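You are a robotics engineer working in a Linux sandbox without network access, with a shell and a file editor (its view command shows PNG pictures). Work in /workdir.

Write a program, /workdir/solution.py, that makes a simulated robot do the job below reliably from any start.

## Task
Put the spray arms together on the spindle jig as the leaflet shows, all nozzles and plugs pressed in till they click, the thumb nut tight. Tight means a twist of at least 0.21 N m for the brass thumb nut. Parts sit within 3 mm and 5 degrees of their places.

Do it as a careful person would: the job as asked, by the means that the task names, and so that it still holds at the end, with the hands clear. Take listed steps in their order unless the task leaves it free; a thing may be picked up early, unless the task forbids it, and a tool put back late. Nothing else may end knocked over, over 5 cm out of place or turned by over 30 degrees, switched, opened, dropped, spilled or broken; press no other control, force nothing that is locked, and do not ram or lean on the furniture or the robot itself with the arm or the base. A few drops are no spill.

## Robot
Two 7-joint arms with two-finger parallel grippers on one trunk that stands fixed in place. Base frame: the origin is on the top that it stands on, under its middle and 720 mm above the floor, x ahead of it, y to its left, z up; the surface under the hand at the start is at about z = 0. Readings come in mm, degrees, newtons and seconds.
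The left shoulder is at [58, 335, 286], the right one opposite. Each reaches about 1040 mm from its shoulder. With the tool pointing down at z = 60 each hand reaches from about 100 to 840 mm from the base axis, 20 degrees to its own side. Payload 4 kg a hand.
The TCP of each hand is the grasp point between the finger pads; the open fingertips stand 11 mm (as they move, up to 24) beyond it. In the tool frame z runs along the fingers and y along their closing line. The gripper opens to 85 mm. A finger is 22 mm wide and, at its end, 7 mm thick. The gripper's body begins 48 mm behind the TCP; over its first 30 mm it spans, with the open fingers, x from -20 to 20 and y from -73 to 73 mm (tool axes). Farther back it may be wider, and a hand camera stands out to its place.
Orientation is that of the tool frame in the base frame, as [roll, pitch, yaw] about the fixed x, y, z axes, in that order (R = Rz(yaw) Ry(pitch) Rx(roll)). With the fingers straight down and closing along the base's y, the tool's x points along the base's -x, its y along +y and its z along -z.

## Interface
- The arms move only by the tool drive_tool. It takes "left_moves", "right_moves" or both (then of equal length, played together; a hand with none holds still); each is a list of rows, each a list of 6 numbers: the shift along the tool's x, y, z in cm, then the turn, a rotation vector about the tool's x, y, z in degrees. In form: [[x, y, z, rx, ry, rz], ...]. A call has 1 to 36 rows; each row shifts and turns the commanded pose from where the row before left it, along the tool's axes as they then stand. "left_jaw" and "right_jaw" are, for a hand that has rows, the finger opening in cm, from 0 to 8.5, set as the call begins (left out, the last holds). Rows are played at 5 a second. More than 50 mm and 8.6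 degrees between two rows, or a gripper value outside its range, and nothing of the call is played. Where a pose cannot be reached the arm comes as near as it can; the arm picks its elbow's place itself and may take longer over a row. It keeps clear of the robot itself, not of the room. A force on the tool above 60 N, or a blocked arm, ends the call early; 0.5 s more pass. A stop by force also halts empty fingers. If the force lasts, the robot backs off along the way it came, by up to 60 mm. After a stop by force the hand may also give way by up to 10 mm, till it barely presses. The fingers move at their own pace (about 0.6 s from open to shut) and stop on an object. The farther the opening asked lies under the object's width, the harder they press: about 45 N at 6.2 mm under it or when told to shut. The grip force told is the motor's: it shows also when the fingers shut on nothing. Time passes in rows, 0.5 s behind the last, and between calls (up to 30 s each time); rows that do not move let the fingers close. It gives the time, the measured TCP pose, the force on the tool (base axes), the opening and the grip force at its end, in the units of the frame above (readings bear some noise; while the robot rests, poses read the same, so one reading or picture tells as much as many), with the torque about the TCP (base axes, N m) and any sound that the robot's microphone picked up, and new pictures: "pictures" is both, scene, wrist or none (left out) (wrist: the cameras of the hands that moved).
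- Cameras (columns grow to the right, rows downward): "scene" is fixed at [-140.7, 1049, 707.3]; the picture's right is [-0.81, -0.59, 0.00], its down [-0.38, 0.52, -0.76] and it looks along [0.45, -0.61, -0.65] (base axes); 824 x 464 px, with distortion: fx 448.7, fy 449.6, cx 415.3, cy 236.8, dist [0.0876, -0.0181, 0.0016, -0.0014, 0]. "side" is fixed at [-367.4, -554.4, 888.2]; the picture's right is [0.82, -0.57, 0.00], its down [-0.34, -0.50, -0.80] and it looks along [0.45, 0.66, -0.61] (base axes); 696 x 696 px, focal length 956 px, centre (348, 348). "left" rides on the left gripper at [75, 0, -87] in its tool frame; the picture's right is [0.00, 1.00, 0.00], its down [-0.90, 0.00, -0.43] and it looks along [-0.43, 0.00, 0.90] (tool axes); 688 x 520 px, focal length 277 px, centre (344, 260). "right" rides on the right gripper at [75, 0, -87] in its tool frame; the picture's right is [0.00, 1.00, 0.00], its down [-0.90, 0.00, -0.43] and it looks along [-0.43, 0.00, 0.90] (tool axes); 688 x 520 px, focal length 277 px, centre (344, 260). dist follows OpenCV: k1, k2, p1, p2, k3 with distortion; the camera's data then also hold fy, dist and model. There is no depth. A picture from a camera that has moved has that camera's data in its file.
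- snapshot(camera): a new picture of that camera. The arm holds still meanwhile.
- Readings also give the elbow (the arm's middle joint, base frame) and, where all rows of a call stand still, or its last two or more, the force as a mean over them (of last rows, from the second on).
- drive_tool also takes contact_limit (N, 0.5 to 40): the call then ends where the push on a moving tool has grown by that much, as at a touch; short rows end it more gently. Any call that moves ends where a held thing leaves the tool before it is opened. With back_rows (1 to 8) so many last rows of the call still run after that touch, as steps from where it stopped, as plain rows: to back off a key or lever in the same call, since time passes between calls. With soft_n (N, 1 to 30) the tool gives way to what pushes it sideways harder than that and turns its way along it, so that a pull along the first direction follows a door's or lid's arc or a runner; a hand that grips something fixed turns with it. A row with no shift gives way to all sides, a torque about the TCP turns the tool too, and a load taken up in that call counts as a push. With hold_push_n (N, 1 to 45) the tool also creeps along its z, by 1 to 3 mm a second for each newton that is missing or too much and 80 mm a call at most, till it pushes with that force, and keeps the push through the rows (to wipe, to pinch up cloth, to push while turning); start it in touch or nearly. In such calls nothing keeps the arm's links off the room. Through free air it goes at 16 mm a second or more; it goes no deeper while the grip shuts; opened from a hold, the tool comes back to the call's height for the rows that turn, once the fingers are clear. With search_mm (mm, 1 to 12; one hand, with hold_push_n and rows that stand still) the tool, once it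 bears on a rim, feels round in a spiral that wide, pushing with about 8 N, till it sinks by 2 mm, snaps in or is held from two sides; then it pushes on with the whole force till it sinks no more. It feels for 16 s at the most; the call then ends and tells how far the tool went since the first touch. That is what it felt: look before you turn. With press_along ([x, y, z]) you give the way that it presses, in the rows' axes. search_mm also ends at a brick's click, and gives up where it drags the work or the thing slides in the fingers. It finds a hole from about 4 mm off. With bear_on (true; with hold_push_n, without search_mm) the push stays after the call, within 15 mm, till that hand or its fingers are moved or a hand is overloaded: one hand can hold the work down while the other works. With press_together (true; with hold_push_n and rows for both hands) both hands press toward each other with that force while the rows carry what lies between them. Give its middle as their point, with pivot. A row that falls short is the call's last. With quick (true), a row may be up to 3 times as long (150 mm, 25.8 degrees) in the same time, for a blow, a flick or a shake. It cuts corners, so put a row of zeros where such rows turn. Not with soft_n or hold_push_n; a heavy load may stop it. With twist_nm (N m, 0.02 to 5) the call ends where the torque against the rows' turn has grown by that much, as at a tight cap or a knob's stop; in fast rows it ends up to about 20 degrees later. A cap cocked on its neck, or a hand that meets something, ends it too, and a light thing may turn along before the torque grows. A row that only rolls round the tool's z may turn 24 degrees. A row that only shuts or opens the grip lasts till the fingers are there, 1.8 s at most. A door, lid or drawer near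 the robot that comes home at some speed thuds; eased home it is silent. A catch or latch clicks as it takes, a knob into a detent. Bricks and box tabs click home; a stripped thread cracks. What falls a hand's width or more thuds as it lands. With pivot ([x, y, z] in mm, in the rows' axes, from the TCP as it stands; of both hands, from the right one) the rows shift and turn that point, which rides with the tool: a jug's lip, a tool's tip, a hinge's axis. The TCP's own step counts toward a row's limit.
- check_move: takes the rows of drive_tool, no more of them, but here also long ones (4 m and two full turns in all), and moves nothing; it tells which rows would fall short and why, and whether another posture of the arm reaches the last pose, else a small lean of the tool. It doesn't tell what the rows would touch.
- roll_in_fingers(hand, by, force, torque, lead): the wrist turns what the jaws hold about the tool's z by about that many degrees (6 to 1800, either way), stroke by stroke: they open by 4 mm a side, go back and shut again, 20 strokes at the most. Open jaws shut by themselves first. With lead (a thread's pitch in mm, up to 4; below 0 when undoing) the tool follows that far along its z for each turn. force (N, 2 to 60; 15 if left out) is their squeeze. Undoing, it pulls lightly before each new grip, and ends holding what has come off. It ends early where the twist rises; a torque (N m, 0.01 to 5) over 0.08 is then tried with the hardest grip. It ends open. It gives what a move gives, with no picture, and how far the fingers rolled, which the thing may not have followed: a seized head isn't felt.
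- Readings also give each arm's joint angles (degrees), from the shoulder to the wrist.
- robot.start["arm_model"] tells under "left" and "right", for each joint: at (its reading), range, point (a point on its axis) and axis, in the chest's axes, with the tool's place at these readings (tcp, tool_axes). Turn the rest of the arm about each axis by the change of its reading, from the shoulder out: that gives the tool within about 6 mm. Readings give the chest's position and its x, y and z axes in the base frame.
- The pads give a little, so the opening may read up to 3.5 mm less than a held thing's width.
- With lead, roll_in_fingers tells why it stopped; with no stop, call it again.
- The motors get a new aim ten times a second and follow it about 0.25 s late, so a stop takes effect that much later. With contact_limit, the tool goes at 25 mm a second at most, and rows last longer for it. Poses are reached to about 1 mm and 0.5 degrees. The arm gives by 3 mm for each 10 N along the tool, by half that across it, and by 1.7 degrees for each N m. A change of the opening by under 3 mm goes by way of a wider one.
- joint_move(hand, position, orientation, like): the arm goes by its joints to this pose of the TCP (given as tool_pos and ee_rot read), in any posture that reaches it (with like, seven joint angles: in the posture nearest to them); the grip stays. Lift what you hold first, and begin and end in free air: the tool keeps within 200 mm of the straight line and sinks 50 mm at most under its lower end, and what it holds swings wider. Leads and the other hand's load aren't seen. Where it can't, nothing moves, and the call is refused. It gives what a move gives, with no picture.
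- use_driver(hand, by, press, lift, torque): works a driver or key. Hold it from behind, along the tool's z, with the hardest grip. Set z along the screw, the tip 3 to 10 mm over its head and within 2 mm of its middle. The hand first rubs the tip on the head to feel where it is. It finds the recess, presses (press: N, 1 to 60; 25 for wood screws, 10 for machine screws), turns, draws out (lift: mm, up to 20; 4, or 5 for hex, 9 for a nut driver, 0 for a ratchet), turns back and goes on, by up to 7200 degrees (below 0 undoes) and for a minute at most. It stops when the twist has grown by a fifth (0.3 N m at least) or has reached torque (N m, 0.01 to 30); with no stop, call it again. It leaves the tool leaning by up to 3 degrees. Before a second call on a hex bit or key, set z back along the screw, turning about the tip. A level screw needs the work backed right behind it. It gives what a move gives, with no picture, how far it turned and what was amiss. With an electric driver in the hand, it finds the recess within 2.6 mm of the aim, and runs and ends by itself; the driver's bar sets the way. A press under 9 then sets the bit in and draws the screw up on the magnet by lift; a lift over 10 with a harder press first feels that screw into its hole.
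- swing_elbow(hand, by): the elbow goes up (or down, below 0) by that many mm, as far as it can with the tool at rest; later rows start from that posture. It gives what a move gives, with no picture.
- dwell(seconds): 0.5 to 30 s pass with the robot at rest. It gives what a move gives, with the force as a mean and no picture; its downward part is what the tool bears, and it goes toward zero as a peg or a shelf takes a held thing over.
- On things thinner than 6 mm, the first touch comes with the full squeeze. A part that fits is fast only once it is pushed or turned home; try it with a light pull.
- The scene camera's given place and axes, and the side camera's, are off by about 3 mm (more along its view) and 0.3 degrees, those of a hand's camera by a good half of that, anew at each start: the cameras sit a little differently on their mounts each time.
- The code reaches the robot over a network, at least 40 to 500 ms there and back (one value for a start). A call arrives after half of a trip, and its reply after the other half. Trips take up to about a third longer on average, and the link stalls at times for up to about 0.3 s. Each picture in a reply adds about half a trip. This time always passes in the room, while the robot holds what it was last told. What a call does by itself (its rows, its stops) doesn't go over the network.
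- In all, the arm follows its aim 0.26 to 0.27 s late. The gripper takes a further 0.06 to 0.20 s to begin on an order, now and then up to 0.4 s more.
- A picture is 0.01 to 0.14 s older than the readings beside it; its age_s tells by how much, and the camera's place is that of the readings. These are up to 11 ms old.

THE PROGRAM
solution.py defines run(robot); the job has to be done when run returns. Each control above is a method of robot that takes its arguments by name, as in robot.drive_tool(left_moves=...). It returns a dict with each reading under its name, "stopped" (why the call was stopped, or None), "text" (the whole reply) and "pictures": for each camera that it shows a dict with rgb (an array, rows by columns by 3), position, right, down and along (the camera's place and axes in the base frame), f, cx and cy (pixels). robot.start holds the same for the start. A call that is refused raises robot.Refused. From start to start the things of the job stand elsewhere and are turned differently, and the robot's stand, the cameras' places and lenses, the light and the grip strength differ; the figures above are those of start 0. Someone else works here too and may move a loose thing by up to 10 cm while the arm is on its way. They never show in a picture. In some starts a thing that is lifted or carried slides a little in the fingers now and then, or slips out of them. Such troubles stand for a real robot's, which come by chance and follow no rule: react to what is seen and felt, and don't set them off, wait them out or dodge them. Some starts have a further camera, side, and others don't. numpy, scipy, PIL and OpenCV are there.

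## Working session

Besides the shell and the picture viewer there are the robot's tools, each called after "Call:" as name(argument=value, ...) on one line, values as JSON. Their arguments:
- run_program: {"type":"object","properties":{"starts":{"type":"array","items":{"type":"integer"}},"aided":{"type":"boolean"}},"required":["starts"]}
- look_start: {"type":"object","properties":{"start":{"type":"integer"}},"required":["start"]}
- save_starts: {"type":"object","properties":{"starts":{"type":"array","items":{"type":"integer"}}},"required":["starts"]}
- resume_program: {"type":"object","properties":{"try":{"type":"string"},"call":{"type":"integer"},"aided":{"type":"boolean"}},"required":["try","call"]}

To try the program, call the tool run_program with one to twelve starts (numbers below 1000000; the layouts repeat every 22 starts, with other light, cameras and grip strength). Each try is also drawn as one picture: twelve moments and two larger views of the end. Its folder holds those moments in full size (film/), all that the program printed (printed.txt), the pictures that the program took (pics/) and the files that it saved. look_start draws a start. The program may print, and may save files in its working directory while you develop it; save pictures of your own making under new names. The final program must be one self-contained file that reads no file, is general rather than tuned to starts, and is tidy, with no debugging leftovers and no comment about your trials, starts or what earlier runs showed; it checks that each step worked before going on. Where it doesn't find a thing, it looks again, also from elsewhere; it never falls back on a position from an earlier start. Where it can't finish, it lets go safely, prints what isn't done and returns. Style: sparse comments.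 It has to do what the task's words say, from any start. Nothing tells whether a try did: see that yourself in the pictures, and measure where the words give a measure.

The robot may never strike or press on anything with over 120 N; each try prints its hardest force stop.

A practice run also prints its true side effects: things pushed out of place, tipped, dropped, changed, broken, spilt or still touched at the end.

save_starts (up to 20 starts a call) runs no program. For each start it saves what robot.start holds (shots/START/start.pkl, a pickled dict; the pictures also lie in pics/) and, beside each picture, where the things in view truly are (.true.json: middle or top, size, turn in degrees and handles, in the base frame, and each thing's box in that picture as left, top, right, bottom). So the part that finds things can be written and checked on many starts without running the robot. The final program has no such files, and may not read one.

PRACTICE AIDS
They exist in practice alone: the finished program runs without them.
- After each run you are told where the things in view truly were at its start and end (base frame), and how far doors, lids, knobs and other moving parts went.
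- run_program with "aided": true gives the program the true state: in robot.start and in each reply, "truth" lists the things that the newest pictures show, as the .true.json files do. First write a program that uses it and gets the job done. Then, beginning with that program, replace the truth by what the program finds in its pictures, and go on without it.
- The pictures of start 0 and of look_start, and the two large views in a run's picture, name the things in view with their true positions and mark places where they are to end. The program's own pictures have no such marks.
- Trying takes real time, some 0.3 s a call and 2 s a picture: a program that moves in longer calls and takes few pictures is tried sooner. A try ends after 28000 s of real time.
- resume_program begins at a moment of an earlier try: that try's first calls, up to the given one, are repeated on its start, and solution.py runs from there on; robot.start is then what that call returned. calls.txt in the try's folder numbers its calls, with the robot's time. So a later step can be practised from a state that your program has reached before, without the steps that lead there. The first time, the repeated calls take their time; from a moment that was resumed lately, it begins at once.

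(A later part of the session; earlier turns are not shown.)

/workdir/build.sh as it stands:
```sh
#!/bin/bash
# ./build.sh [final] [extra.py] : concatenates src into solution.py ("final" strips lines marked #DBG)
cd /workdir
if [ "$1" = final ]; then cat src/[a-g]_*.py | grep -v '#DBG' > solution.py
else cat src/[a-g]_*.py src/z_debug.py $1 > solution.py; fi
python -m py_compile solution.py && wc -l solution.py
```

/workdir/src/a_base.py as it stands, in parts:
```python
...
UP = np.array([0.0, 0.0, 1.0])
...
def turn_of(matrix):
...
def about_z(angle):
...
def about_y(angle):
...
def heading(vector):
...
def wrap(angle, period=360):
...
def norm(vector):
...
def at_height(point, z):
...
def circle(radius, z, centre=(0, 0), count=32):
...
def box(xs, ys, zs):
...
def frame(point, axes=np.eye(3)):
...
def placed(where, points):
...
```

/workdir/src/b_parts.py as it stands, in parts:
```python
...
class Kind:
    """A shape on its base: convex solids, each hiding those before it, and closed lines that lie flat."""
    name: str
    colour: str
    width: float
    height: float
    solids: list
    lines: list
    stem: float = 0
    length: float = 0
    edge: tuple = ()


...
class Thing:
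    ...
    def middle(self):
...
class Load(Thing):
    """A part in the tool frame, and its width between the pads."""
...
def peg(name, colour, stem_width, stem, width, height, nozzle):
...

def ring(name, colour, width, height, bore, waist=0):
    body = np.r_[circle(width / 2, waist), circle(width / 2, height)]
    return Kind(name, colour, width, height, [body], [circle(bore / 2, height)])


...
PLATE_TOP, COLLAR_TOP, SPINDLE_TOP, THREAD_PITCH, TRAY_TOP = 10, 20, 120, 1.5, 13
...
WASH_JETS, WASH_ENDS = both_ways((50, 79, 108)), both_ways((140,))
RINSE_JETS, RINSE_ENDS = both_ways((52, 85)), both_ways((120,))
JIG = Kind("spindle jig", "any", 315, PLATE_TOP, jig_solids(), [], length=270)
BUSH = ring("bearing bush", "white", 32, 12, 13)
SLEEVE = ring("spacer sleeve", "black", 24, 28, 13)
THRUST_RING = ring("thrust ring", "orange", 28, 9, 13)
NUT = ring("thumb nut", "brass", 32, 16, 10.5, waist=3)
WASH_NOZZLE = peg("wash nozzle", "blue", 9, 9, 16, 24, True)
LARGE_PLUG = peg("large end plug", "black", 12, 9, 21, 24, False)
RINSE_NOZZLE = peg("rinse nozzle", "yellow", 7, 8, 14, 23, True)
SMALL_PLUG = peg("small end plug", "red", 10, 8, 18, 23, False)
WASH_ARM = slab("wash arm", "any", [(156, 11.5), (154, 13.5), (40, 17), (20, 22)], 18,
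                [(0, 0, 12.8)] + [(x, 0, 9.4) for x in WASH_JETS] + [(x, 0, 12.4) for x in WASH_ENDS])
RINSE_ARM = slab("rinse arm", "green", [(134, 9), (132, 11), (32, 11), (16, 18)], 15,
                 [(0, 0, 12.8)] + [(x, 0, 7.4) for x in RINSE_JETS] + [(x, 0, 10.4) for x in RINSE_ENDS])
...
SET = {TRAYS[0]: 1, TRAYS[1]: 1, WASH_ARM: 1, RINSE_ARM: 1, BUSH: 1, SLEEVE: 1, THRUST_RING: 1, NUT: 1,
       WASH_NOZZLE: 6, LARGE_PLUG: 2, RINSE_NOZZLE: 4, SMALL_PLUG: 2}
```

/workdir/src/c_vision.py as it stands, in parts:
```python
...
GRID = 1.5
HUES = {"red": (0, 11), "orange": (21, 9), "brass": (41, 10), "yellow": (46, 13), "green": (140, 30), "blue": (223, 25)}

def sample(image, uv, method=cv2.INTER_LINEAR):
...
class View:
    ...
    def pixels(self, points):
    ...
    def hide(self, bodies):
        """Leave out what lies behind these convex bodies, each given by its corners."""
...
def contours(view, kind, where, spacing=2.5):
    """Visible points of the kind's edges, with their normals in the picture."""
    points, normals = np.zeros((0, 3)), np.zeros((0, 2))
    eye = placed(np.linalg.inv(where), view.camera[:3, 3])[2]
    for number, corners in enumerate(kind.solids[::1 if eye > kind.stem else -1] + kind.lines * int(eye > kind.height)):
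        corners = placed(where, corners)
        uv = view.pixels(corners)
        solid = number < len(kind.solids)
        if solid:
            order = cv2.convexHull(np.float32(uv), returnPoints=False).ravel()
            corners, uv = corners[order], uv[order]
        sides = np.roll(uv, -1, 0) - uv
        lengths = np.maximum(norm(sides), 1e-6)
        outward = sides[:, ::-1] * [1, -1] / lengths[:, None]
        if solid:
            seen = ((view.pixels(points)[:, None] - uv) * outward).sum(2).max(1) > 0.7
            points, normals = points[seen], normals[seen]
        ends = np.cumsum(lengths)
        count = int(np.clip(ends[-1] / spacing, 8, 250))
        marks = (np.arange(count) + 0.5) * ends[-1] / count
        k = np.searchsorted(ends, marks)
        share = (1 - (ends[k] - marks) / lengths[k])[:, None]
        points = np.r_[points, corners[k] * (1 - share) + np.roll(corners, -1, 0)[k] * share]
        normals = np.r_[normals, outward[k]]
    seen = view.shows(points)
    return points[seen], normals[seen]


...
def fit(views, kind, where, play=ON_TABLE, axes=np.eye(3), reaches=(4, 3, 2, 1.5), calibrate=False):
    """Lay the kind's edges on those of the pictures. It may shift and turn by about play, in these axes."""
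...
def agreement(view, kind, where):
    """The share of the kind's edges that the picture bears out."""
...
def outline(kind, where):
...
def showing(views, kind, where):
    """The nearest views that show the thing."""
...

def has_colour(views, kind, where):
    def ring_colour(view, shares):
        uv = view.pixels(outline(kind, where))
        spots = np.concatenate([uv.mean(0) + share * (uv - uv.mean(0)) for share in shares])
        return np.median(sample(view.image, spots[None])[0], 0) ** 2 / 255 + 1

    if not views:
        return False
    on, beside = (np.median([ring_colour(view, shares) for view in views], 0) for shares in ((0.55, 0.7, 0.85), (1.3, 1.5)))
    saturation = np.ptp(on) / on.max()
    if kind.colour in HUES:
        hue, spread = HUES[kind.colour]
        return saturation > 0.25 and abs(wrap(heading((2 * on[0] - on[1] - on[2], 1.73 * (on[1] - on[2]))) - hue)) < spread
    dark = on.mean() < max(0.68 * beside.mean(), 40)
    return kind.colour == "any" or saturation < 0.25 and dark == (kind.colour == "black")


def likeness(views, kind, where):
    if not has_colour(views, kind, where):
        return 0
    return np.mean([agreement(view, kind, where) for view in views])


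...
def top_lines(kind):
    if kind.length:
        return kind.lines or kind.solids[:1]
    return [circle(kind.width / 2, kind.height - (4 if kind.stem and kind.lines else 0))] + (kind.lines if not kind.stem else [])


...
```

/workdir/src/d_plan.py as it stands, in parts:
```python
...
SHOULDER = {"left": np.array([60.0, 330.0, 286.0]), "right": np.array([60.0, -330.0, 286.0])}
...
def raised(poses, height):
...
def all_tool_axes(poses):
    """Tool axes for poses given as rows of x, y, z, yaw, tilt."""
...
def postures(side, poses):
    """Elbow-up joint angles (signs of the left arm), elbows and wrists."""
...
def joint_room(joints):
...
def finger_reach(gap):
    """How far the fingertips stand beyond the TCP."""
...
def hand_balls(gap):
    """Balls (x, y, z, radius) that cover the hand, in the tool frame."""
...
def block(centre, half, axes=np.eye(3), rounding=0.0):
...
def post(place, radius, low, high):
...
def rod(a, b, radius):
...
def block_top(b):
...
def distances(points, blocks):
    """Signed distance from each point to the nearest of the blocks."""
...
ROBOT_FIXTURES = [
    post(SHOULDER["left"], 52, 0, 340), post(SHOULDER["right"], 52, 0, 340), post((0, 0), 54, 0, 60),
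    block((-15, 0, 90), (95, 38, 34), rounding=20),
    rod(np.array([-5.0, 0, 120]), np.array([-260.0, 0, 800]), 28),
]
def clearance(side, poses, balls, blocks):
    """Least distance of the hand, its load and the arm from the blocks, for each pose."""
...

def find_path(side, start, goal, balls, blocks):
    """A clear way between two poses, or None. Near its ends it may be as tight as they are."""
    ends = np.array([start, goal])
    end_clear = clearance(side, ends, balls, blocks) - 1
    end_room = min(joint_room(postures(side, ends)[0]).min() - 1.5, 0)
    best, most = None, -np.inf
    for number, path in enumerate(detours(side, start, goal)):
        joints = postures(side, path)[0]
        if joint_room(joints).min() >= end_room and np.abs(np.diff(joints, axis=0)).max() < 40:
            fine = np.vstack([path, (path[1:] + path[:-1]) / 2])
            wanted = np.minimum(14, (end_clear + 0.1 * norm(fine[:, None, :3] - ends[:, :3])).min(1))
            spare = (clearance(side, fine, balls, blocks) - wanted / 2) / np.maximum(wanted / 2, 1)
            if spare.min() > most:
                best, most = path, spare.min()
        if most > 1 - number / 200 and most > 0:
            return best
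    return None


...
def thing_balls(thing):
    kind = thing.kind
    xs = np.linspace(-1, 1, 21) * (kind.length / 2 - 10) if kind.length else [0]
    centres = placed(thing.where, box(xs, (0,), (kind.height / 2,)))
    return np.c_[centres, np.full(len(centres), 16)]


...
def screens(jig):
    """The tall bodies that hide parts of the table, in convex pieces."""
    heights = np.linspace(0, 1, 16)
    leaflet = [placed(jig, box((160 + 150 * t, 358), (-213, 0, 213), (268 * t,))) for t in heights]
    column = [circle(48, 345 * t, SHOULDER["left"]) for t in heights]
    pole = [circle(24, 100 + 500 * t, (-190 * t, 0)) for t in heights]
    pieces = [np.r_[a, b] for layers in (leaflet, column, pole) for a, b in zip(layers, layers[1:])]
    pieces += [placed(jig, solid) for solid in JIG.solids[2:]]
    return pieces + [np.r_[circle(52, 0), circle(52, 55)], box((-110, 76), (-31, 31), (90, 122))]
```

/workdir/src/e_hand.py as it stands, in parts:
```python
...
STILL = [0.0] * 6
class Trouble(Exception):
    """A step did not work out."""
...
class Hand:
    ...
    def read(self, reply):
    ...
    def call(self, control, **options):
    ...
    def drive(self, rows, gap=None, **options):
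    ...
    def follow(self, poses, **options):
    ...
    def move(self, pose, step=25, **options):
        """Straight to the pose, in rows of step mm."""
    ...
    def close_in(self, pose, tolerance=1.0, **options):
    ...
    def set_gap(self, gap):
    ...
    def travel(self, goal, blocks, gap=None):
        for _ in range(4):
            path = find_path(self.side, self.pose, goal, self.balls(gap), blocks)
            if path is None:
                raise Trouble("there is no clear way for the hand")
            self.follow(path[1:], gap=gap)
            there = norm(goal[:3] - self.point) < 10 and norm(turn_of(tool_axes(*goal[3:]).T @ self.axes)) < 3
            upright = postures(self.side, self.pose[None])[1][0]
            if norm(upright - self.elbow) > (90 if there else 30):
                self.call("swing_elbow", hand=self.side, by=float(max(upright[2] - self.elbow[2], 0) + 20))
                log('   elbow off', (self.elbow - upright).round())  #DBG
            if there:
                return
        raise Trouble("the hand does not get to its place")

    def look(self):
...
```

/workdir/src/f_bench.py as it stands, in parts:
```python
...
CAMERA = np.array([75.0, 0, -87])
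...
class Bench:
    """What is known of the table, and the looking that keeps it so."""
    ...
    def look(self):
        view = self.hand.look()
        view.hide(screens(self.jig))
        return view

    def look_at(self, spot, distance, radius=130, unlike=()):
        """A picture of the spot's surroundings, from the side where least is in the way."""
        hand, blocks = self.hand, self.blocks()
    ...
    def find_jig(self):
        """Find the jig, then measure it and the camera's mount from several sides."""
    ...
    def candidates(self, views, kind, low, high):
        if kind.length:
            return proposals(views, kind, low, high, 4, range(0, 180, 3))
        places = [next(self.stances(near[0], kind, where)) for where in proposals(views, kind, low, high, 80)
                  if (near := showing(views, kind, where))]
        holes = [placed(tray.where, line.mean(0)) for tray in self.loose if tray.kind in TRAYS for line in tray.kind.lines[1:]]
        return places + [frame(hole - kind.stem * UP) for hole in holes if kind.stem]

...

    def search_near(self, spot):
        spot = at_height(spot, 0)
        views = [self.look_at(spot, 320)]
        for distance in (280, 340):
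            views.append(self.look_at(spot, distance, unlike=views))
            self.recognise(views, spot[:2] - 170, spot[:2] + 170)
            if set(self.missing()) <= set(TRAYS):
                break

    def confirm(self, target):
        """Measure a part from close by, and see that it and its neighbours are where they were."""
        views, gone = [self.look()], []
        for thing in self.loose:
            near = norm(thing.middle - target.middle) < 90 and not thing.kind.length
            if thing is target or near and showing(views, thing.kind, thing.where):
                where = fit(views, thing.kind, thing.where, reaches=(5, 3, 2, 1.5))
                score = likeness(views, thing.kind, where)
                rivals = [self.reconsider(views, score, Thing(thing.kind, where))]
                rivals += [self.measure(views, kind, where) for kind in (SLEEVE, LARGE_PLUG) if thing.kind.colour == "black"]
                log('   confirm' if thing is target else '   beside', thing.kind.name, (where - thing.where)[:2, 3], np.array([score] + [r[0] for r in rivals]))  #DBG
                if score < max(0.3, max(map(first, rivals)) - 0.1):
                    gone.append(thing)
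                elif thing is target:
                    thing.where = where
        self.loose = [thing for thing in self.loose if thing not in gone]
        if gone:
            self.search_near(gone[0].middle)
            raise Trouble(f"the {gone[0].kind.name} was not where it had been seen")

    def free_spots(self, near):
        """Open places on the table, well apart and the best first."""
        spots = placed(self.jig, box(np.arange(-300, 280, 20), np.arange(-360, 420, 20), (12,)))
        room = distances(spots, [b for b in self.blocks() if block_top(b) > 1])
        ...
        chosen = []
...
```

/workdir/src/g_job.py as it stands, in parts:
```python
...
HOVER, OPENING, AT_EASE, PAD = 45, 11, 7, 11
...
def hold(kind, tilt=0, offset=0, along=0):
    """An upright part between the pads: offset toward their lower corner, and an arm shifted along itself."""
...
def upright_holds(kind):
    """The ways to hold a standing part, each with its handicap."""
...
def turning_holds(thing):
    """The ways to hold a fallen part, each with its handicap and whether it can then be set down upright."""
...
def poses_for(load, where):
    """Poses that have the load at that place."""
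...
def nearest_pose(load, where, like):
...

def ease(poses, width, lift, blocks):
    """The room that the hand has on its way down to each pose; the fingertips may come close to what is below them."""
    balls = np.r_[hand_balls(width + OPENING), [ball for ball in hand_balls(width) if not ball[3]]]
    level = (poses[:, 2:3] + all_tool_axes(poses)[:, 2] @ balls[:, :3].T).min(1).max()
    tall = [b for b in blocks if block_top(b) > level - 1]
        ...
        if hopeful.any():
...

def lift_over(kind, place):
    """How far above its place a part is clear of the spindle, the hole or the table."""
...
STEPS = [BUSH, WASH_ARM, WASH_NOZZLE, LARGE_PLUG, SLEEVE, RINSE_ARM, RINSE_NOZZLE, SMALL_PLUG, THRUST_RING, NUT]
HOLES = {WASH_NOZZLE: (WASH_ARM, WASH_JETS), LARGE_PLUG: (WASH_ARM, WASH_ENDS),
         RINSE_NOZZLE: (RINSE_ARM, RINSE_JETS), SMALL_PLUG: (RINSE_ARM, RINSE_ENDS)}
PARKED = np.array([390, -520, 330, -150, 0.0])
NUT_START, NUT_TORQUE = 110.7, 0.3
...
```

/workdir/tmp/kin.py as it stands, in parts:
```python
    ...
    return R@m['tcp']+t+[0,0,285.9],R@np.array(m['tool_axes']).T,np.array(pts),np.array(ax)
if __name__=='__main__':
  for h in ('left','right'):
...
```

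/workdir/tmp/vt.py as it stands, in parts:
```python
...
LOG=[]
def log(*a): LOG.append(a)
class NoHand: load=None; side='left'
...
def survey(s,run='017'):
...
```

```bash
cd /workdir && cp -r src tmp/src_v020 && python - <<'E'
import re
def sub(path, old, new, count=1):
    s=open(path).read()
    assert s.count(old)>=1, (path, old)
    open(path,'w').write(s.replace(old,new) if count==0 else s.replace(old,new,count))
B,C,D,H,F=('src/b_parts.py','src/c_vision.py','src/d_plan.py','src/e_hand.py','src/f_bench.py')
sub(B,'''    """A shape on its base: convex solids, each hiding those before it, and closed lines that lie flat."""''',
'''    """A shape on its base: convex solids from the bottom up, and closed lines on its top and underside."""''')
sub(B,'''    stem: float = 0
''','''    stem: float = 0
    underside: tuple = ()
''')
sub(B,'''def ring(name, colour, width, height, bore, waist=0):
    body = np.r_[circle(width / 2, waist), circle(width / 2, height)]
    return Kind(name, colour, width, height, [body], [circle(bore / 2, height)])
''','''def ring(name, colour, width, height):
    body = np.r_[circle(width / 2, 0), circle(width / 2, height)]
    return Kind(name, colour, width, height, [body], [circle(6.5, height)], underside=(circle(6.5, 0),))


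def thumb_nut():
    hub, body = np.r_[circle(10, 0), circle(10, 6)], np.r_[circle(15.6, 6), circle(15.6, 17.2), circle(14.8, 18)]
    return Kind("thumb nut", "brass", 32, 18, [hub, body], [circle(5.4, 18)], 6, (circle(10, 0), circle(5.4, 0)))
''')
sub(B,'''BUSH = ring("bearing bush", "white", 32, 12, 13)
SLEEVE = ring("spacer sleeve", "black", 24, 28, 13)
THRUST_RING = ring("thrust ring", "orange", 28, 9, 13)
NUT = ring("thumb nut", "brass", 32, 16, 10.5, waist=3)''','''BUSH = ring("bearing bush", "white", 32, 12)
SLEEVE = ring("spacer sleeve", "black", 24, 28)
THRUST_RING = ring("thrust ring", "orange", 28, 9)
NUT = thumb_nut()''')
open(B,'a').write('''HOLES = {WASH_NOZZLE: (WASH_ARM, WASH_JETS), LARGE_PLUG: (WASH_ARM, WASH_ENDS),
         RINSE_NOZZLE: (RINSE_ARM, RINSE_JETS), SMALL_PLUG: (RINSE_ARM, RINSE_ENDS)}
''')
sub(C,'''"brass": (41, 10), "yellow": (46, 13)''','''"brass": (47, 16), "yellow": (48, 15)''')
sub(C,'''    for number, corners in enumerate(kind.solids[::1 if eye > kind.stem else -1] + kind.lines * int(eye > kind.height)):''',
'''    lines = kind.lines if eye > kind.height else list(kind.underside) if eye < 0 else []
    for number, corners in enumerate(kind.solids[::1 if eye > kind.stem else -1] + lines):''')
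s=open(C).read()
a=s.index('def has_colour');b=s.index('def likeness')
s=s[:a]+'''def colour_fits(view, kind, where):
    uv = view.pixels(outline(kind, where))
    rings = (np.concatenate([uv.mean(0) + share * (uv - uv.mean(0)) for share in shares])
             for shares in ((0.55, 0.7, 0.85), (1.3, 1.5)))
    on, beside = (np.median(sample(view.image, spots[None])[0], 0) ** 2 / 255 + 1 for spots in rings)
    saturation = np.ptp(on) / on.max()
    if kind.colour in HUES:
        hue, spread = HUES[kind.colour]
        glare = kind is NUT and on.min() > 200 and on.mean() > 1.1 * beside.mean()
        return glare or saturation > 0.25 and abs(wrap(heading((2 * on[0] - on[1] - on[2], 1.73 * (on[1] - on[2]))) - hue)) < spread
    dark = on.mean() < max(0.68 * beside.mean(), 40)
    return kind.colour == "any" or saturation < 0.25 and dark == (kind.colour == "black")


def has_colour(views, kind, where):
    return bool(views) and np.mean([colour_fits(view, kind, where) for view in views]) >= 0.5


'''+s[b:]
open(C,'w').write(s)
sub(C,'''    return [circle(kind.width / 2, kind.height - (4 if kind.stem and kind.lines else 0))] + (kind.lines if not kind.stem else [])''',
'''    head = kind.solids[-1]
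    rim = circle(kind.width / 2, head[norm(head[:, :2]) > kind.width / 2 - 1.5, 2].max())
    return [rim] + ([] if kind in HOLES else kind.lines)''')
sub(D,'''    post(SHOULDER["left"], 52, 0, 340), post(SHOULDER["right"], 52, 0, 340), post((0, 0), 54, 0, 60),
    block((-15, 0, 90), (95, 38, 34), rounding=20),
    rod(np.array([-5.0, 0, 120]), np.array([-260.0, 0, 800]), 28),''','''    post(SHOULDER["left"], 52, 0, 340), post(SHOULDER["right"], 52, 0, 340), post((0, 0), 54, 0, 62),
    post((0, 0), 34, 0, 90), block((-20, 0, 96), (99, 31, 13), rounding=8), post((-90, 0), 40, 70, 124),
    rod(np.array([-5.0, 0, 110]), np.array([-260.0, 0, 800]), 24),''')
sub(D,'''def find_path(side, start, goal, balls, blocks):
    """A clear way between two poses, or None. Near its ends it may be as tight as they are."""''',
'''def way_out(side, pose, balls, blocks):
    """Small steps from a tight pose toward open space."""
    chance, poses = np.random.default_rng(0), [pose]
    while len(poses) < 16 and clearance(side, poses[-1][None], balls, blocks)[0] < 25:
        options = poses[-1] + chance.uniform(-1, 1, (80, 5)) * [8, 8, 8, 3, 2]
        room = np.minimum(clearance(side, options, balls, blocks), 5 * joint_room(postures(side, options)[0]) + 10)
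        poses.append(options[(room + 0.2 * options[:, 2]).argmax()])
    return np.array(poses)


def find_path(side, start, goal, balls, blocks):
    path = open_path(side, start, goal, balls, blocks)
    if path is None:
        out, back = way_out(side, start, balls, blocks), way_out(side, goal, balls, blocks)[::-1]
        path = open_path(side, out[-1], back[0], balls, blocks)
        if path is not None:
            return np.r_[out[:-1], path, back[1:]]
    return path


def open_path(side, start, goal, balls, blocks):
    """A clear way between two poses, or None. Near its ends it may be as tight as they are."""''')
sub(D,'''    return np.c_[centres, np.full(len(centres), 16)]''','''    return np.c_[centres, np.full(len(centres), max(kind.width, kind.height) / 2 + 1)]''')
sub(D,'''np.r_[circle(52, 0), circle(52, 55)], box((-110, 76), (-31, 31), (90, 122))]''','''np.r_[circle(51, 0), circle(51, 50)], box((-125, 76), (-29, 29), (86, 108))]''')
sub(F,'''        return places + [frame(hole - kind.stem * UP) for hole in holes if kind.stem]''','''        return places + [frame(hole - kind.stem * UP) for hole in holes if kind in HOLES]''')
E
grep -n "stem" src/*.py | cut -c1-170
```

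```text
src/b_parts.py:14:    stem: float = 0
src/b_parts.py:41:def peg(name, colour, stem_width, stem, width, height, nozzle):
src/b_parts.py:42:    r, s = width / 2, stem_width / 2
src/b_parts.py:43:    shank = np.r_[circle(s - 0.7, 0), circle(s, 0.7), circle(s, stem)]
src/b_parts.py:45:        head = np.r_[circle(r, stem), circle(r, height - 4), circle(r - 2.7, height)]
src/b_parts.py:48:        head = np.r_[circle(r, stem), circle(r, height - 0.8), circle(r - 0.7, height)]
src/b_parts.py:50:    return Kind(name, colour, width, height, [shank, head], lines, stem)
src/c_vision.py:63:    for number, corners in enumerate(kind.solids[::1 if eye > kind.stem else -1] + lines):
src/f_bench.py:95:        head = UP * (kind.stem + kind.height) / 2
src/f_bench.py:97:        ways = [(np.eye(3), head[2])] + [(about_y(180), kind.height - head[2])] * bool(kind.stem)
src/f_bench.py:121:        return places + [frame(hole - kind.stem * UP) for hole in holes if kind in HOLES]
src/g_job.py:15:    height = FINGERTIPS.get(kind, kind.stem + 2) + (PAD - offset) * abs(up[0]) - 5 * up[2]
src/g_job.py:48:        yield 4.5 + 0.01 * abs(tilt), lying_hold(kind, tilt, ahead, (kind.stem + kind.height) / 2 - shift), False
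src/g_job.py:87:    return 24 if kind.stem else SPINDLE_TOP + 14 - place[2, 3]
src/g_job.py:115:            seats = [arm.where @ frame((x, 0, arm.kind.height - kind.stem)) for x in spans]
src/g_job.py:244:        hand.move(raised(pose, kind.stem + 5), step=5)
src/g_job.py:247:        self.press(30, 1 if hand.point[2] < pose[2] + kind.stem - 1.5 else 5)
```

```bash
cd /workdir && sed -i 's/    return np.c_\[centres, np.full(len(centres), max(kind.width, kind.height) \/ 2 + 1)\]/    return np.c_[centres, np.full(len(centres), 16)]/' src/d_plan.py && cat runs/0{18,20}_*/log.txt | grep -o "J3 -\?[0-9]* .*" | sed 's/J3 -\?[0-9]* //; s/stopped in row [0-9]*//; s/[-0-9.]\+/N/g' | sort | uniq -c | sort -rn | cut -c1-250 | head -20; grep -c "elbow off" runs/020_*/log.txt | tr '\n' ' '
```

```text
   3279  
    300  (left hand): touch 
    186  (left hand): it sank and bears again, or is held from two sides {'the left tool went since the first touch': [N, N, N], 'heard': 'snap'}
     33  {'fingers rolled': N, 'strokes': N}
     22  (left hand): it sank and bears again, or is held from two sides {'the left tool went since the first touch': [N, N, N]}
     21 the twist at the wrist rose to the torque asked for {'fingers rolled': N, 'strokes': N}
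      9  {'the left tool went since the first touch': [N, N, N]}
      3  (left hand): the held thing left the tool 
      1  (left hand): the held thing left the tool {'heard': 'thud'}
runs/020_start0/log.txt:5 runs/020_start1/log.txt:2 runs/020_start11/log.txt:7 runs/020_start2/log.txt:2 runs/020_start21/log.txt:5 runs/020_start3/log.txt:5 runs/020_start34/log.txt:5 runs/020_start4/log.txt:5 runs/020_start5/log.txt:4 runs/020_start6/log.txt:3 runs/020_start7/log.txt:2 runs/020_start9/log.txt:5 
```

```bash
cd /workdir && python - <<'E'
def sub(path, old, new):
    s=open(path).read()
    assert s.count(old)==1, (path, old, s.count(old))
    open(path,'w').write(s.replace(old,new))
B,C,D,H,F,G=('src/b_parts.py','src/c_vision.py','src/d_plan.py','src/e_hand.py','src/f_bench.py','src/g_job.py')
sub(H,'''            self.follow(path[1:], gap=gap)
''','''            self.follow(path[1:], gap=gap)
            if self.stopped:
                raise Trouble("the hand met something on its way")
''')
sub(F,'''        view = self.hand.look()
        view.hide(screens(self.jig))
        return view
''','''        view = self.hand.look()
        arms = [placed(arm.where, box((x - 20, x + 20), (-arm.kind.width / 2, arm.kind.width / 2), (0, arm.kind.height)))
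                for arm in self.mounted if arm.kind.length for x in np.linspace(-1, 1, 8) * (arm.kind.length / 2 - 20)]
        view.hide(screens(self.jig) + arms)
        return view
''')
sub(F,'''    def search_near(self, spot):
        spot = at_height(spot, 0)
        views = [self.look_at(spot, 320)]
''','''    def search_near(self, spot, views=()):
        spot = at_height(spot, 0)
        views = list(views) + [self.look_at(spot, 320)]
''')
sub(F,'''            near = norm(thing.middle - target.middle) < 90 and not thing.kind.length
            if thing is target or near and showing(views, thing.kind, thing.where):
''','''            near = norm(thing.middle - target.middle) < 90 and showing(views, thing.kind, thing.where)
            if thing is target if thing.kind.length else near:
''')
sub(F,'''            self.search_near(gone[0].middle)
''','''            self.search_near(gone[0].middle, views)
''')
sub(F,'''    def free_spots(self, near):''','''    def is_seated(self, views, thing):
        where = fit(views, thing.kind, thing.where, [0.5, 0.5, 5, 1e-3, 1e-3, 1], reaches=(5, 3, 2, 1.5))
        log('   inspect', thing.kind.name, (where - thing.where)[:3, 3], round(likeness(views, thing.kind, where), 2))  #DBG
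        return likeness(views, thing.kind, where) > 0.35 and -5 < (where - thing.where)[2, 3] < 2.5

    def realign(self, views, arm):
        """Measure how an arm lies within the play of its cradles."""
        square = self.jig @ frame(UP * arm.where[2, 3], about_z(90 * (arm.kind is WASH_ARM)))
        arm.where = fit(views, arm.kind, square, [0.1, 0.1, 1e-3, 1e-3, 1e-3, 0.4], reaches=(3, 2, 1.5))

    def free_spots(self, near):''')
s=open(G).read()
a=s.index('def lift_over')
s=s[:a]+'''def in_sight(poses, point, blocks):
    cameras = poses[:, :3] + all_tool_axes(poses) @ CAMERA
    sights = point + np.linspace(0.15, 0.9, 16)[:, None] * (cameras[:, None] - point)
    return distances(sights, [b for b in blocks if block_top(b) > 35]).min(1) > 6


def lift_over(kind, place):
    """How far above its place a part is clear of the spindle, the hole or the table."""
    if place[2, 3] < COLLAR_TOP - 1 + 8 * (place[2, 2] < 0.5):
        return HOVER
    return 24 if kind in HOLES else SPINDLE_TOP + 14 - place[2, 3]


# ---------------------------------------------------------------- the job

STEPS = [BUSH, WASH_ARM, WASH_NOZZLE, LARGE_PLUG, SLEEVE, RINSE_ARM, RINSE_NOZZLE, SMALL_PLUG, THRUST_RING, NUT]
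PARKED = np.array([390, -520, 330, -150, 0.0])
NUT_START, NUT_SEAT = 110.7, 102
NUT_TRAVEL = 360 * (NUT_START - NUT_SEAT) / THREAD_PITCH


def from_column(point):
    return norm((point - SHOULDER["left"])[:2])


class Job:
    def __init__(self, robot):
        self.hand, self.other = Hand(robot, "left"), Hand(robot, "right")
        self.bench = Bench(self.hand)
        self.tried, self.tight = [], False

    def mounted(self, kind):
        return [thing for thing in self.bench.mounted if thing.kind is kind]

    def seats(self, kind):
        """The free places for a part of this kind."""
        if kind in HOLES:
            arm, spans = self.mounted(HOLES[kind][0])[0], HOLES[kind][1]
            seats = [arm.where @ frame((x, 0, arm.kind.height - kind.stem)) for x in spans]
            seats = [seat for seat in seats if all(norm((seat - peg.where)[:2, 3]) > 10 for peg in self.mounted(kind))]
            return sorted(seats, key=lambda seat: from_column(seat[:3, 3]))
        height = COLLAR_TOP + sum(thing.kind.height for thing in self.bench.mounted if thing.kind not in HOLES)
        return [self.bench.jig @ frame(UP * (NUT_START if kind is NUT else height), about_z(90 * (kind is WASH_ARM)))]

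    def table_places(self, kind, near, upright):
        spots = self.bench.free_spots(near)
        if upright:
            return [frame(spot, about_z(yaw)) for spot in spots for yaw in range(0, 180, 30 if kind.length else 180)]
        return [frame(spot + UP * kind.width / 2, about_z(heading(spot - SHOULDER["left"]) + side) @ about_y(90))
                for spot in spots for side in (120, -120, 90, -90, 60, -60, 160, -160)]

    def easiest(self, load, places, without=None):
        """The room, the pose and the place where the load is best taken or set. Blind or tried poses count for less."""
        best, blocks = (-np.inf, None, None), self.bench.blocks(without)
        for place in places:
            poses = poses_for(load, place)
            poses = poses[np.abs(poses[:, 4]) < 70]
            if len(poses) and best[0] < AT_EASE:
                room = ease(poses, load, lift_over(load.kind, place), blocks)
                doubts = sum(norm(wrap(poses - pose)) < 25 for pose in self.tried)
                if without and place is without.where:
                    doubts += ~in_sight(raised(poses, HOVER), without.middle, blocks)
                room = np.where(room > 1, 1 + (room - 1) * 0.2 ** doubts, room)
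                joints = postures("left", np.r_[[self.hand.pose], poses])[0]
                effort = np.abs(joints[1:] - joints[0]).max(1) - 3 * np.minimum(joint_room(joints[1:]), 25)
                k = (room - 0.002 * effort).argmax()
                best = max(best, (room[k], poses[k], place), key=first)
        return best

    def ways(self, thing):
        """Holds for a part, with their handicaps and the places on the table to take it to first, if any."""
        places = [self.table_places(thing.kind, thing.middle, upright) for upright in (False, True)]
        if thing.stance < 1:
            return [(handicap, load, places[upright]) for handicap, load, upright in turning_holds(thing)]
        return [(handicap + detour, load, stops) for detour, stops in ((0, None), (5, places[True]))
                for handicap, load in upright_holds(thing.kind)]

    def plan(self, things):
        """The part to take next, the way to hold it, the pose for that and where it goes."""
        best, seats = (-np.inf, -np.inf), self.seats(things[0].kind)
        for thing in sorted(things, key=lambda thing: (thing.stance == 1, from_column(thing.middle))):
            for handicap, load, places in self.ways(thing):
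                if best[0] < AT_EASE - handicap:
                    room, pose, _ = self.easiest(load, [thing.where], thing)
                    if room > 0.5 and room - handicap > best[0]:
                        room = min(room, self.easiest(load, places or seats, thing)[0])
                        if room > 0.5:
                            best = max(best, (room - handicap, room, thing, load, pose, places), key=first)
            if best[1] > 3:
                break
        if best[1] < 0:
            raise Trouble(f"there is no room to handle the {things[0].kind.name}")
        log('plan', best[2].kind.name, best[2].where[:3, 3], 'room', round(best[1], 1), best[4], 'stance', best[2].stance, 'relay' * bool(best[5]))  #DBG
        return best[2:]

    def pick(self, thing, load, pose):
        hand, bench = self.hand, self.bench
        self.tried.append(pose)
        hand.travel(raised(pose, HOVER), bench.blocks(), gap=load.width + OPENING)
        bench.confirm(thing)
        hand.move(raised(nearest_pose(load, thing.where, pose), max(thing.kind.height, 20) + 2), step=10)
        bench.confirm(thing)
        pose = nearest_pose(load, thing.where, pose)
        hand.move(raised(pose, 5), step=5, contact_limit=4)
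        if not hand.stopped:
            hand.move(pose, step=3, contact_limit=4)
        if hand.point[2] < pose[2] + 2:
            hand.set_gap(load.width - 12)
        bench.loose.remove(thing)
        if not -4 < hand.gap - load.width < 2:
            hand.set_gap(load.width + OPENING)
            hand.move(raised(pose, HOVER))
            bench.search_near(thing.middle, [bench.look()])
            raise Trouble(f"the {thing.kind.name} could not be gripped")
        foot = placed(np.linalg.inv(hand.where), thing.where[:3, 3])
        log('   held', foot - load.where[:3, 3])  #DBG
        hand.load = Load(thing.kind, frame(foot * [1, 0, 1], load.where[:3, :3]), load.width)
        self.tried.pop()
        hand.move(raised(pose, HOVER), step=12)

    def carry(self, places):
        """Bring the load over the best of the places."""
        hand = self.hand
        room, pose, place = self.easiest(hand.load, places)
        if room < 0:
            raise Trouble(f"there is no room to set the {hand.load.kind.name}")
        log('put', hand.load.kind.name, place[:3, 3], 'room', round(room, 1), pose)  #DBG
        self.tried.append(pose)
        hand.travel(raised(pose, lift_over(hand.load.kind, place)), self.bench.blocks())
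        measure_load(hand)  #DBG
        return pose, place

    def release(self, lift):
        hand = self.hand
        width, hand.load = hand.load.width, None
        hand.set_gap(width + OPENING - 2)
        hand.move(raised(hand.pose, max(lift, 35)), step=12)

    def set_down(self, places):
        hand, kind = self.hand, self.hand.load.kind
        pose, place = self.carry(places)
        hand.move(raised(pose, 6), step=5, contact_limit=3)
        if not hand.stopped:
            hand.move(raised(pose, -6), step=1, contact_limit=2)
        self.release(HOVER)
        self.tried.pop()
        self.bench.loose.append(Thing(kind, place))

    def press(self, force, search):
        down = self.hand.axes.T @ -UP
        self.hand.drive([STILL] * 4, hold_push_n=force, search_mm=search, press_along=down.tolist())

    def slide_on(self, pose, lift):
        """Lower the load along the spindle; tells whether it was felt to go all the way."""
        hand, before = self.hand, np.inf
        hand.move(raised(pose, lift - 8), step=5)
        for _ in range(5):
            hand.move(raised(pose, min(5, hand.point[2] - pose[2] - 1)), step=4, contact_limit=5)
            if not hand.stopped:
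                hand.move(raised(pose, -5), step=1.5, contact_limit=4)
            short = hand.point[2] - pose[2]
            if short < 1.5 or before - 1 < short < 6:
                return short < 1.5
            self.press(9, 4 if short < before - 1 else 7)
            pose, before = np.r_[hand.point[:2], pose[2:]], short
        hand.move(raised(pose, lift), step=5)
        raise Trouble(f"the {hand.load.kind.name} does not go down the spindle")

    def click_in(self, pose):
        """Feel for the hole and press; tells whether the peg clicked or only went in."""
        hand, stem = self.hand, self.hand.load.kind.stem
        hand.sounds = ""
        for search in (5, 8):
            hand.move(raised(pose, stem + 6), step=5)
            hand.move(raised(pose, -2), step=1.5, contact_limit=3)
            self.press(30, search)
            if "snap" in hand.sounds or hand.point[2] < pose[2] + stem - 4:
                return "snap" in hand.sounds
            hand.move(raised(hand.pose, 8), step=4)
        hand.move(raised(pose, 24))
        raise Trouble(f"the {hand.load.kind.name} did not go into its hole")

    def push_home(self, peg):
        """Press on a peg's head with the shut fingers; tells whether it clicked."""
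        hand = self.hand
        tip = [np.clip(hand.pose[4] * 1.5, 1 - PAD, PAD - 1), 0, finger_reach(0)]
        pose = np.r_[placed(peg.where, UP * peg.kind.height) - hand.axes @ tip, hand.pose[3:]]
        hand.set_gap(0)
        hand.move(raised(pose, peg.kind.stem + 4), step=5)
        hand.move(raised(pose, -2), step=1.5, contact_limit=3)
        if hand.stopped:
            self.press(40, 1)
        hand.move(raised(pose, 25), step=8, gap=peg.kind.width + OPENING)
        return "snap" in hand.sounds

    def mount(self):
        hand, bench, kind = self.hand, self.bench, self.hand.load.kind
        pose, seat = self.carry(self.seats(kind))
        lift, part = lift_over(kind, seat), Thing(kind, seat)
        felt = self.click_in(pose) if kind in HOLES else self.slide_on(pose, lift)
        log('   seated', (hand.where @ hand.load.where)[:3, 3] - seat[:3, 3], felt)  #DBG
        self.release(lift)
        if kind in HOLES and not felt:
            felt = self.push_home(part)
        views = [hand.look()]
        if not (bench.is_seated(views, part) or felt):
            bench.search_near(part.middle)
            raise Trouble(f"the {kind.name} does not sit in its place")
        bench.mounted.append(part)
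        if kind.length or kind in HOLES:
            bench.realign(views, self.mounted(HOLES[kind][0])[0] if kind in HOLES else part)

    def next_move(self, kind):
        """Mount one part of this kind, or bring it nearer to that."""
        bench = self.bench
        if not any(thing.kind is kind for thing in bench.loose):
            bench.survey()
        things = [thing for thing in bench.loose if thing.kind is kind]
        if things:
            thing, load, pose, places = self.plan(things)
            self.pick(thing, load, pose)
            return self.set_down(places) if places else self.mount()
        if kind not in HOLES:
            part = Thing(kind, self.seats(kind)[0])
            bench.look_at(part.middle, 220, radius=40)
            if bench.is_seated([self.hand.look()], part):
                return bench.mounted.append(part)
        raise Trouble(f"the {kind.name} was not found")

    def free_hand(self):
        """Set down what the hand still holds, or look for what it has lost."""
        hand, load = self.hand, self.hand.load
        if load and hand.gap < load.width - 4:
            hand.load = None
            hand.look()  #DBG
            self.bench.search_near(hand.point)
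        elif load:
            self.set_down(self.table_places(load.kind, hand.point, hand.axes[2] @ load.where[:3, 2] > 0.7))

    def fit_part(self, kind):
        count, last, self.tried = len(self.mounted(kind)), None, []
        for _ in range(10):
            try:
                self.free_hand()
                self.next_move(kind)
            except Trouble as trouble:
                last = trouble
                log('TROUBLE', trouble); print(trouble)  #DBG
            if len(self.mounted(kind)) > count:
                return
        raise last or Trouble(f"the {kind.name} could not be stood up")

    def roll(self, by, torque):
        reply = self.hand.call("roll_in_fingers", hand="left", by=float(by), force=20, torque=torque,
                               lead=float(np.sign(by)) * THREAD_PITCH)
        return abs(reply["fingers rolled"]), "torque" in (self.hand.stopped or "")

    def screw_down(self, nut, torque):
        """Grip the nut and run it down; tells whether it came to a stop at that torque, after its whole travel."""
        hand, rolled = self.hand, 0
        grip = nearest_pose(hold(NUT), nut.where, np.r_[nut.middle, heading(nut.middle - SHOULDER["left"]) - 100, 0])
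        hand.travel(raised(grip, 30), self.bench.blocks(), gap=NUT.width + 12)
        hand.move(raised(grip, 12), step=6)
        hand.close_in(grip, step=4, contact_limit=5)
        travel, stopped = 360 * (nut.where[2, 3] - NUT_SEAT) / THREAD_PITCH, False
        while rolled < travel + 400 and not stopped:
            angle, stopped = self.roll(min(1200, travel + 450 - rolled), torque)
            rolled += max(angle, 30)
        if stopped and rolled < travel - 500:
            self.roll(-rolled, torque)
            hand.set_gap(NUT.width + 12)
            stopped = False
        hand.move(raised(hand.pose, 40))
        return stopped

    def tighten(self):
        hand, nut = self.hand, self.mounted(NUT)[0]
        for torque in (0.3, 0.3, 0.27, 0.24):
            self.tight = self.screw_down(nut, torque)
            views, seated = [hand.look()], Thing(NUT, frame(at_height(nut.middle, NUT_SEAT)))
            if self.bench.is_seated(views, seated):
                nut.where = seated.where
            if self.tight:
                return
        raise Trouble("the thumb nut does not come tight")

    def assemble(self):
        bench = self.bench
        self.other.travel(PARKED, bench.blocks() + self.hand.blocks())
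        bench.parked = self.other.blocks()
        bench.survey(bench.find_jig())
        for kind in STEPS:
            for _ in range(SET[kind]):
                self.fit_part(kind)
        self.tighten()

    def withdraw(self):
        if self.hand.load:
            self.free_hand()
        self.hand.travel(raised(self.hand.pose, max(230 - self.hand.point[2], 0)), self.bench.blocks())

    def left_to_do(self):
        steps = [f"fit {count} x {kind.name}" for kind in STEPS if (count := SET[kind] - len(self.mounted(kind)))]
        return steps + ["tighten the thumb nut"] * (not self.tight)


def run(robot):
    job = Job(robot)
    for stage in (job.assemble, job.withdraw):
        try:
            stage()
        except (Trouble, robot.Refused) as trouble:
            print(f"Stopped: {trouble}.")
    steps = job.left_to_do()
    print(f"Not done: {', '.join(steps)}." if steps else "The spray arms are assembled and the thumb nut is tight.")
'''
s=s.replace('''def ease(poses, width, lift, blocks):
    """The room that the hand has on its way down to each pose; the fingertips may come close to what is below them."""
    balls = np.r_[hand_balls(width + OPENING), [ball for ball in hand_balls(width) if not ball[3]]]
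''','''def ease(poses, load, lift, blocks):
    """The room that the hand has on its way down to each pose; the fingertips may come close to what is below them."""
    balls = np.r_[hand_balls(load.width + OPENING), [ball for ball in hand_balls(load.width) if not ball[3]]]
''')
open(G,'w').write(s)
open('src/z_debug.py','a').write('''
def measure_load(hand):
    views, kind, where = [hand.look()], hand.load.kind, hand.where @ hand.load.where
    found = fit(views, kind, where, [2, 1, 2, 1e-3, 10, 1e-3], hand.axes, (6, 4, 3, 2, 1.5))
    change = np.linalg.inv(hand.where) @ found
    shift = Thing(kind, change).middle - hand.load.middle
    true = sorted([(norm(np.array(t['centre']) - Thing(kind, where).middle), hand.axes.T @ (np.array(t['centre']) - Thing(kind, where).middle), t['tilt']) for t in (hand.truth or []) if t['name'] == kind.name], key=first)[:1]
    log('   load', kind.name, shift, 'perp', round(shift @ [0.81, 0, 0.58], 1), turn_of(change[:3, :3] @ hand.load.where[:3, :3].T)[1].round(1), np.array([agreement(views[0], kind, w) for w in (where, found)]), *[('TRUE', t[1].round(1).tolist(), t[2]) for t in true if t[0] < 25])
''')
E
./build.sh
cat > tmp/p1.py <<'E'
from vt import *
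L=pickle.load(open('/workdir/tmp/layouts22.pkl','rb'))
K={(k.name,k.length):k for k in SET}
def job(jig,things):
    j=Job.__new__(Job);j.tried=[];j.hand=NoHand();j.hand.pose=np.array([400,50,270,-210,-12.]);b=j.bench=Bench(j.hand);b.jig=jig;b.loose=things
    return j,b
def dry(jig,things,paths=True):
    j,b=job(jig,things)
    out=[]
    for kind in STEPS:
        for _ in range(SET[kind]):
          for rep in range(3):
            ts=[t for t in b.loose if t.kind is kind]
            if not ts:
                b.mounted.append(Thing(kind,j.seats(kind)[0]));break
            LOG.clear()
            try: thing,load,pose,places=j.plan(ts)
            except Trouble as e:
                out.append(f'!!{kind.name} {ts[0].middle.round()}');b.loose.remove(ts[0]);b.mounted.append(Thing(kind,j.seats(kind)[0]));break
            room=LOG[-1][4];note=' RELAY'*bool(places)
            if paths and find_path('left',j.hand.pose,raised(pose,HOVER),hand_balls(load.width+OPENING),b.blocks()) is None: note+=' NOPATH1'
            j.hand.pose=raised(pose,HOVER);b.loose.remove(thing)
            r2,p2,seat=j.easiest(load,places or j.seats(kind));lift=lift_over(kind,seat)
            if paths and find_path('left',j.hand.pose,raised(p2,lift),np.r_[hand_balls(load.width),thing_balls(load)],b.blocks()) is None: note+=' NOPATH2'
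            j.hand.pose=raised(p2,max(lift,35))
            if room<5 or note: out.append(f'{kind.name.replace(" ","")[:7]}{thing.middle[:2].round()} t{pose[4]:.0f} r{room:.1f}{note}')
            if places: b.loose.append(Thing(kind,seat))
            else: b.mounted.append(Thing(kind,seat));break
    return out
if __name__=='__main__':
  for s in sorted(L)[int(sys.argv[1])::2]:
    jig,ts=L[s]
    t0=time.time();o=dry(jig,[Thing(K[n,l],w) for n,l,w in ts]);print(s,round(time.time()-t0),'; '.join(o),flush=True)
E
cd tmp && export OMP_NUM_THREADS=1 && (python p1.py 0 > a.txt 2>&1 & python p1.py 1 > b.txt 2>&1; wait); cat a.txt b.txt
```

```text
1355 solution.py
0 6 
2 6 
4 7 
6 6 
8 11 
10 6 
12 7 
14 6 
16 6 smallen[139. 355.] t46 r4.4
18 7 
20 10 rinseno[23. 82.] t46 r3.4
1 6 
3 5 
5 6 
7 9 
9 8 
11 5 
13 6 
15 6 
17 6 
19 6 
21 13 
```

```bash
cd /workdir/tmp && cat > p4.py <<'E'
from p1 import *
P=np.array([(*(w[:2,3]),*(placed(np.linalg.inv(jig),w[:3,3])[:2])) for jig,ts in L.values() for n,l,w in ts if not l])
if sys.argv[1]=='0':
    print('min r column',np.sort(norm(P[:,:2]-[60,330]))[:6],'pole',np.sort(norm(P[:,:2]))[:6],'right',np.sort(norm(P[:,:2]-[60,-330]))[:4],'jigrel',P[:,2:].min(0),P[:,2:].max(0))
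jig,ts=L[(1,0)[int(sys.argv[1])]]
j,b=job(jig,[])
b.mounted=[Thing(BUSH,jig@frame((0,0,20))),Thing(WASH_ARM,jig@frame((0,0,32),about_z(90))),Thing(SLEEVE,jig@frame((0,0,50))),Thing(RINSE_ARM,jig@frame((0,0,78)))]
kind=(SMALL_PLUG,NUT)[int(sys.argv[1])]
print(kind.name,jig[:2,3])
for x in range(660,-70,-40):
    row=''
    for y in range(820,-200,-30):
        t=Thing(kind,frame((x,y,0)));b.loose=[]
        if distances(t.middle+UP*4,[q for q in b.blocks() if block_top(q)>1])<kind.width/2+3: row+=' ';continue
        b.loose=[t];LOG.clear()
        try:
            r=j.plan([t]);row+='R' if r[3] else '.' if LOG[-1][4]>6 else str(int(LOG[-1][4]))
        except Trouble: row+='#'
    print(f'{x:4d}',row,flush=True)
E
export OMP_NUM_THREADS=1; (python p4.py 0 > a.txt 2>&1 & python p4.py 1 > b.txt 2>&1; wait); cat a.txt b.txt
```

```text
min r column [70.1  78.95 80.05 82.33 84.99 92.82] pole [84.72 84.82 90.37 91.24 95.47 95.7 ] right [200.38 228.77 250.59 253.38] jigrel [-321.15 -399.6 ] [316.97 473.27]
small end plug [345.16 269.76]
 660 2..........               #.......
 620 ...........               3.......
 580 ...........               3.......
 540 ...........               2...... 
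 500 ............622######144........3 
 460 ...............        .........4 
 420 ..............          ........4 
 380 .............           ........4 
 340 .............           1.......3 
 300 .............           ........3 
 260 ..............          ........3 
 220 ...............       ..........3 
 180 5.................3.............. 
 140 .................4................
 100 ...............   #...............
  60 ...............    .......#  .....
  20 ...............   #......#    ....
 -20 .........................#    ....
 -60 ..........................#  #....
thumb nut [294.84 320.04]
 660                                   
 620 .........                .........
 580 .........                .........
 540 .........                .........
 500 .........                ......   
 460 .........                ......   
 420 .............        ..........   
 380 ............          .........   
 340 ...........            ........   
 300 ...........            ........   
 260 ...........            ........   
 220 ............           ........   
 180 .............         .........   
 140 ...............####2...........   
 100 ...............    ...............
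  60 ..............     .......   5....
  20 ...............    ......     ....
 -20 .........................     ....
 -60 ..........................   #....
```

```bash
cd /workdir
./build.sh
```

```text
1355 solution.py
```

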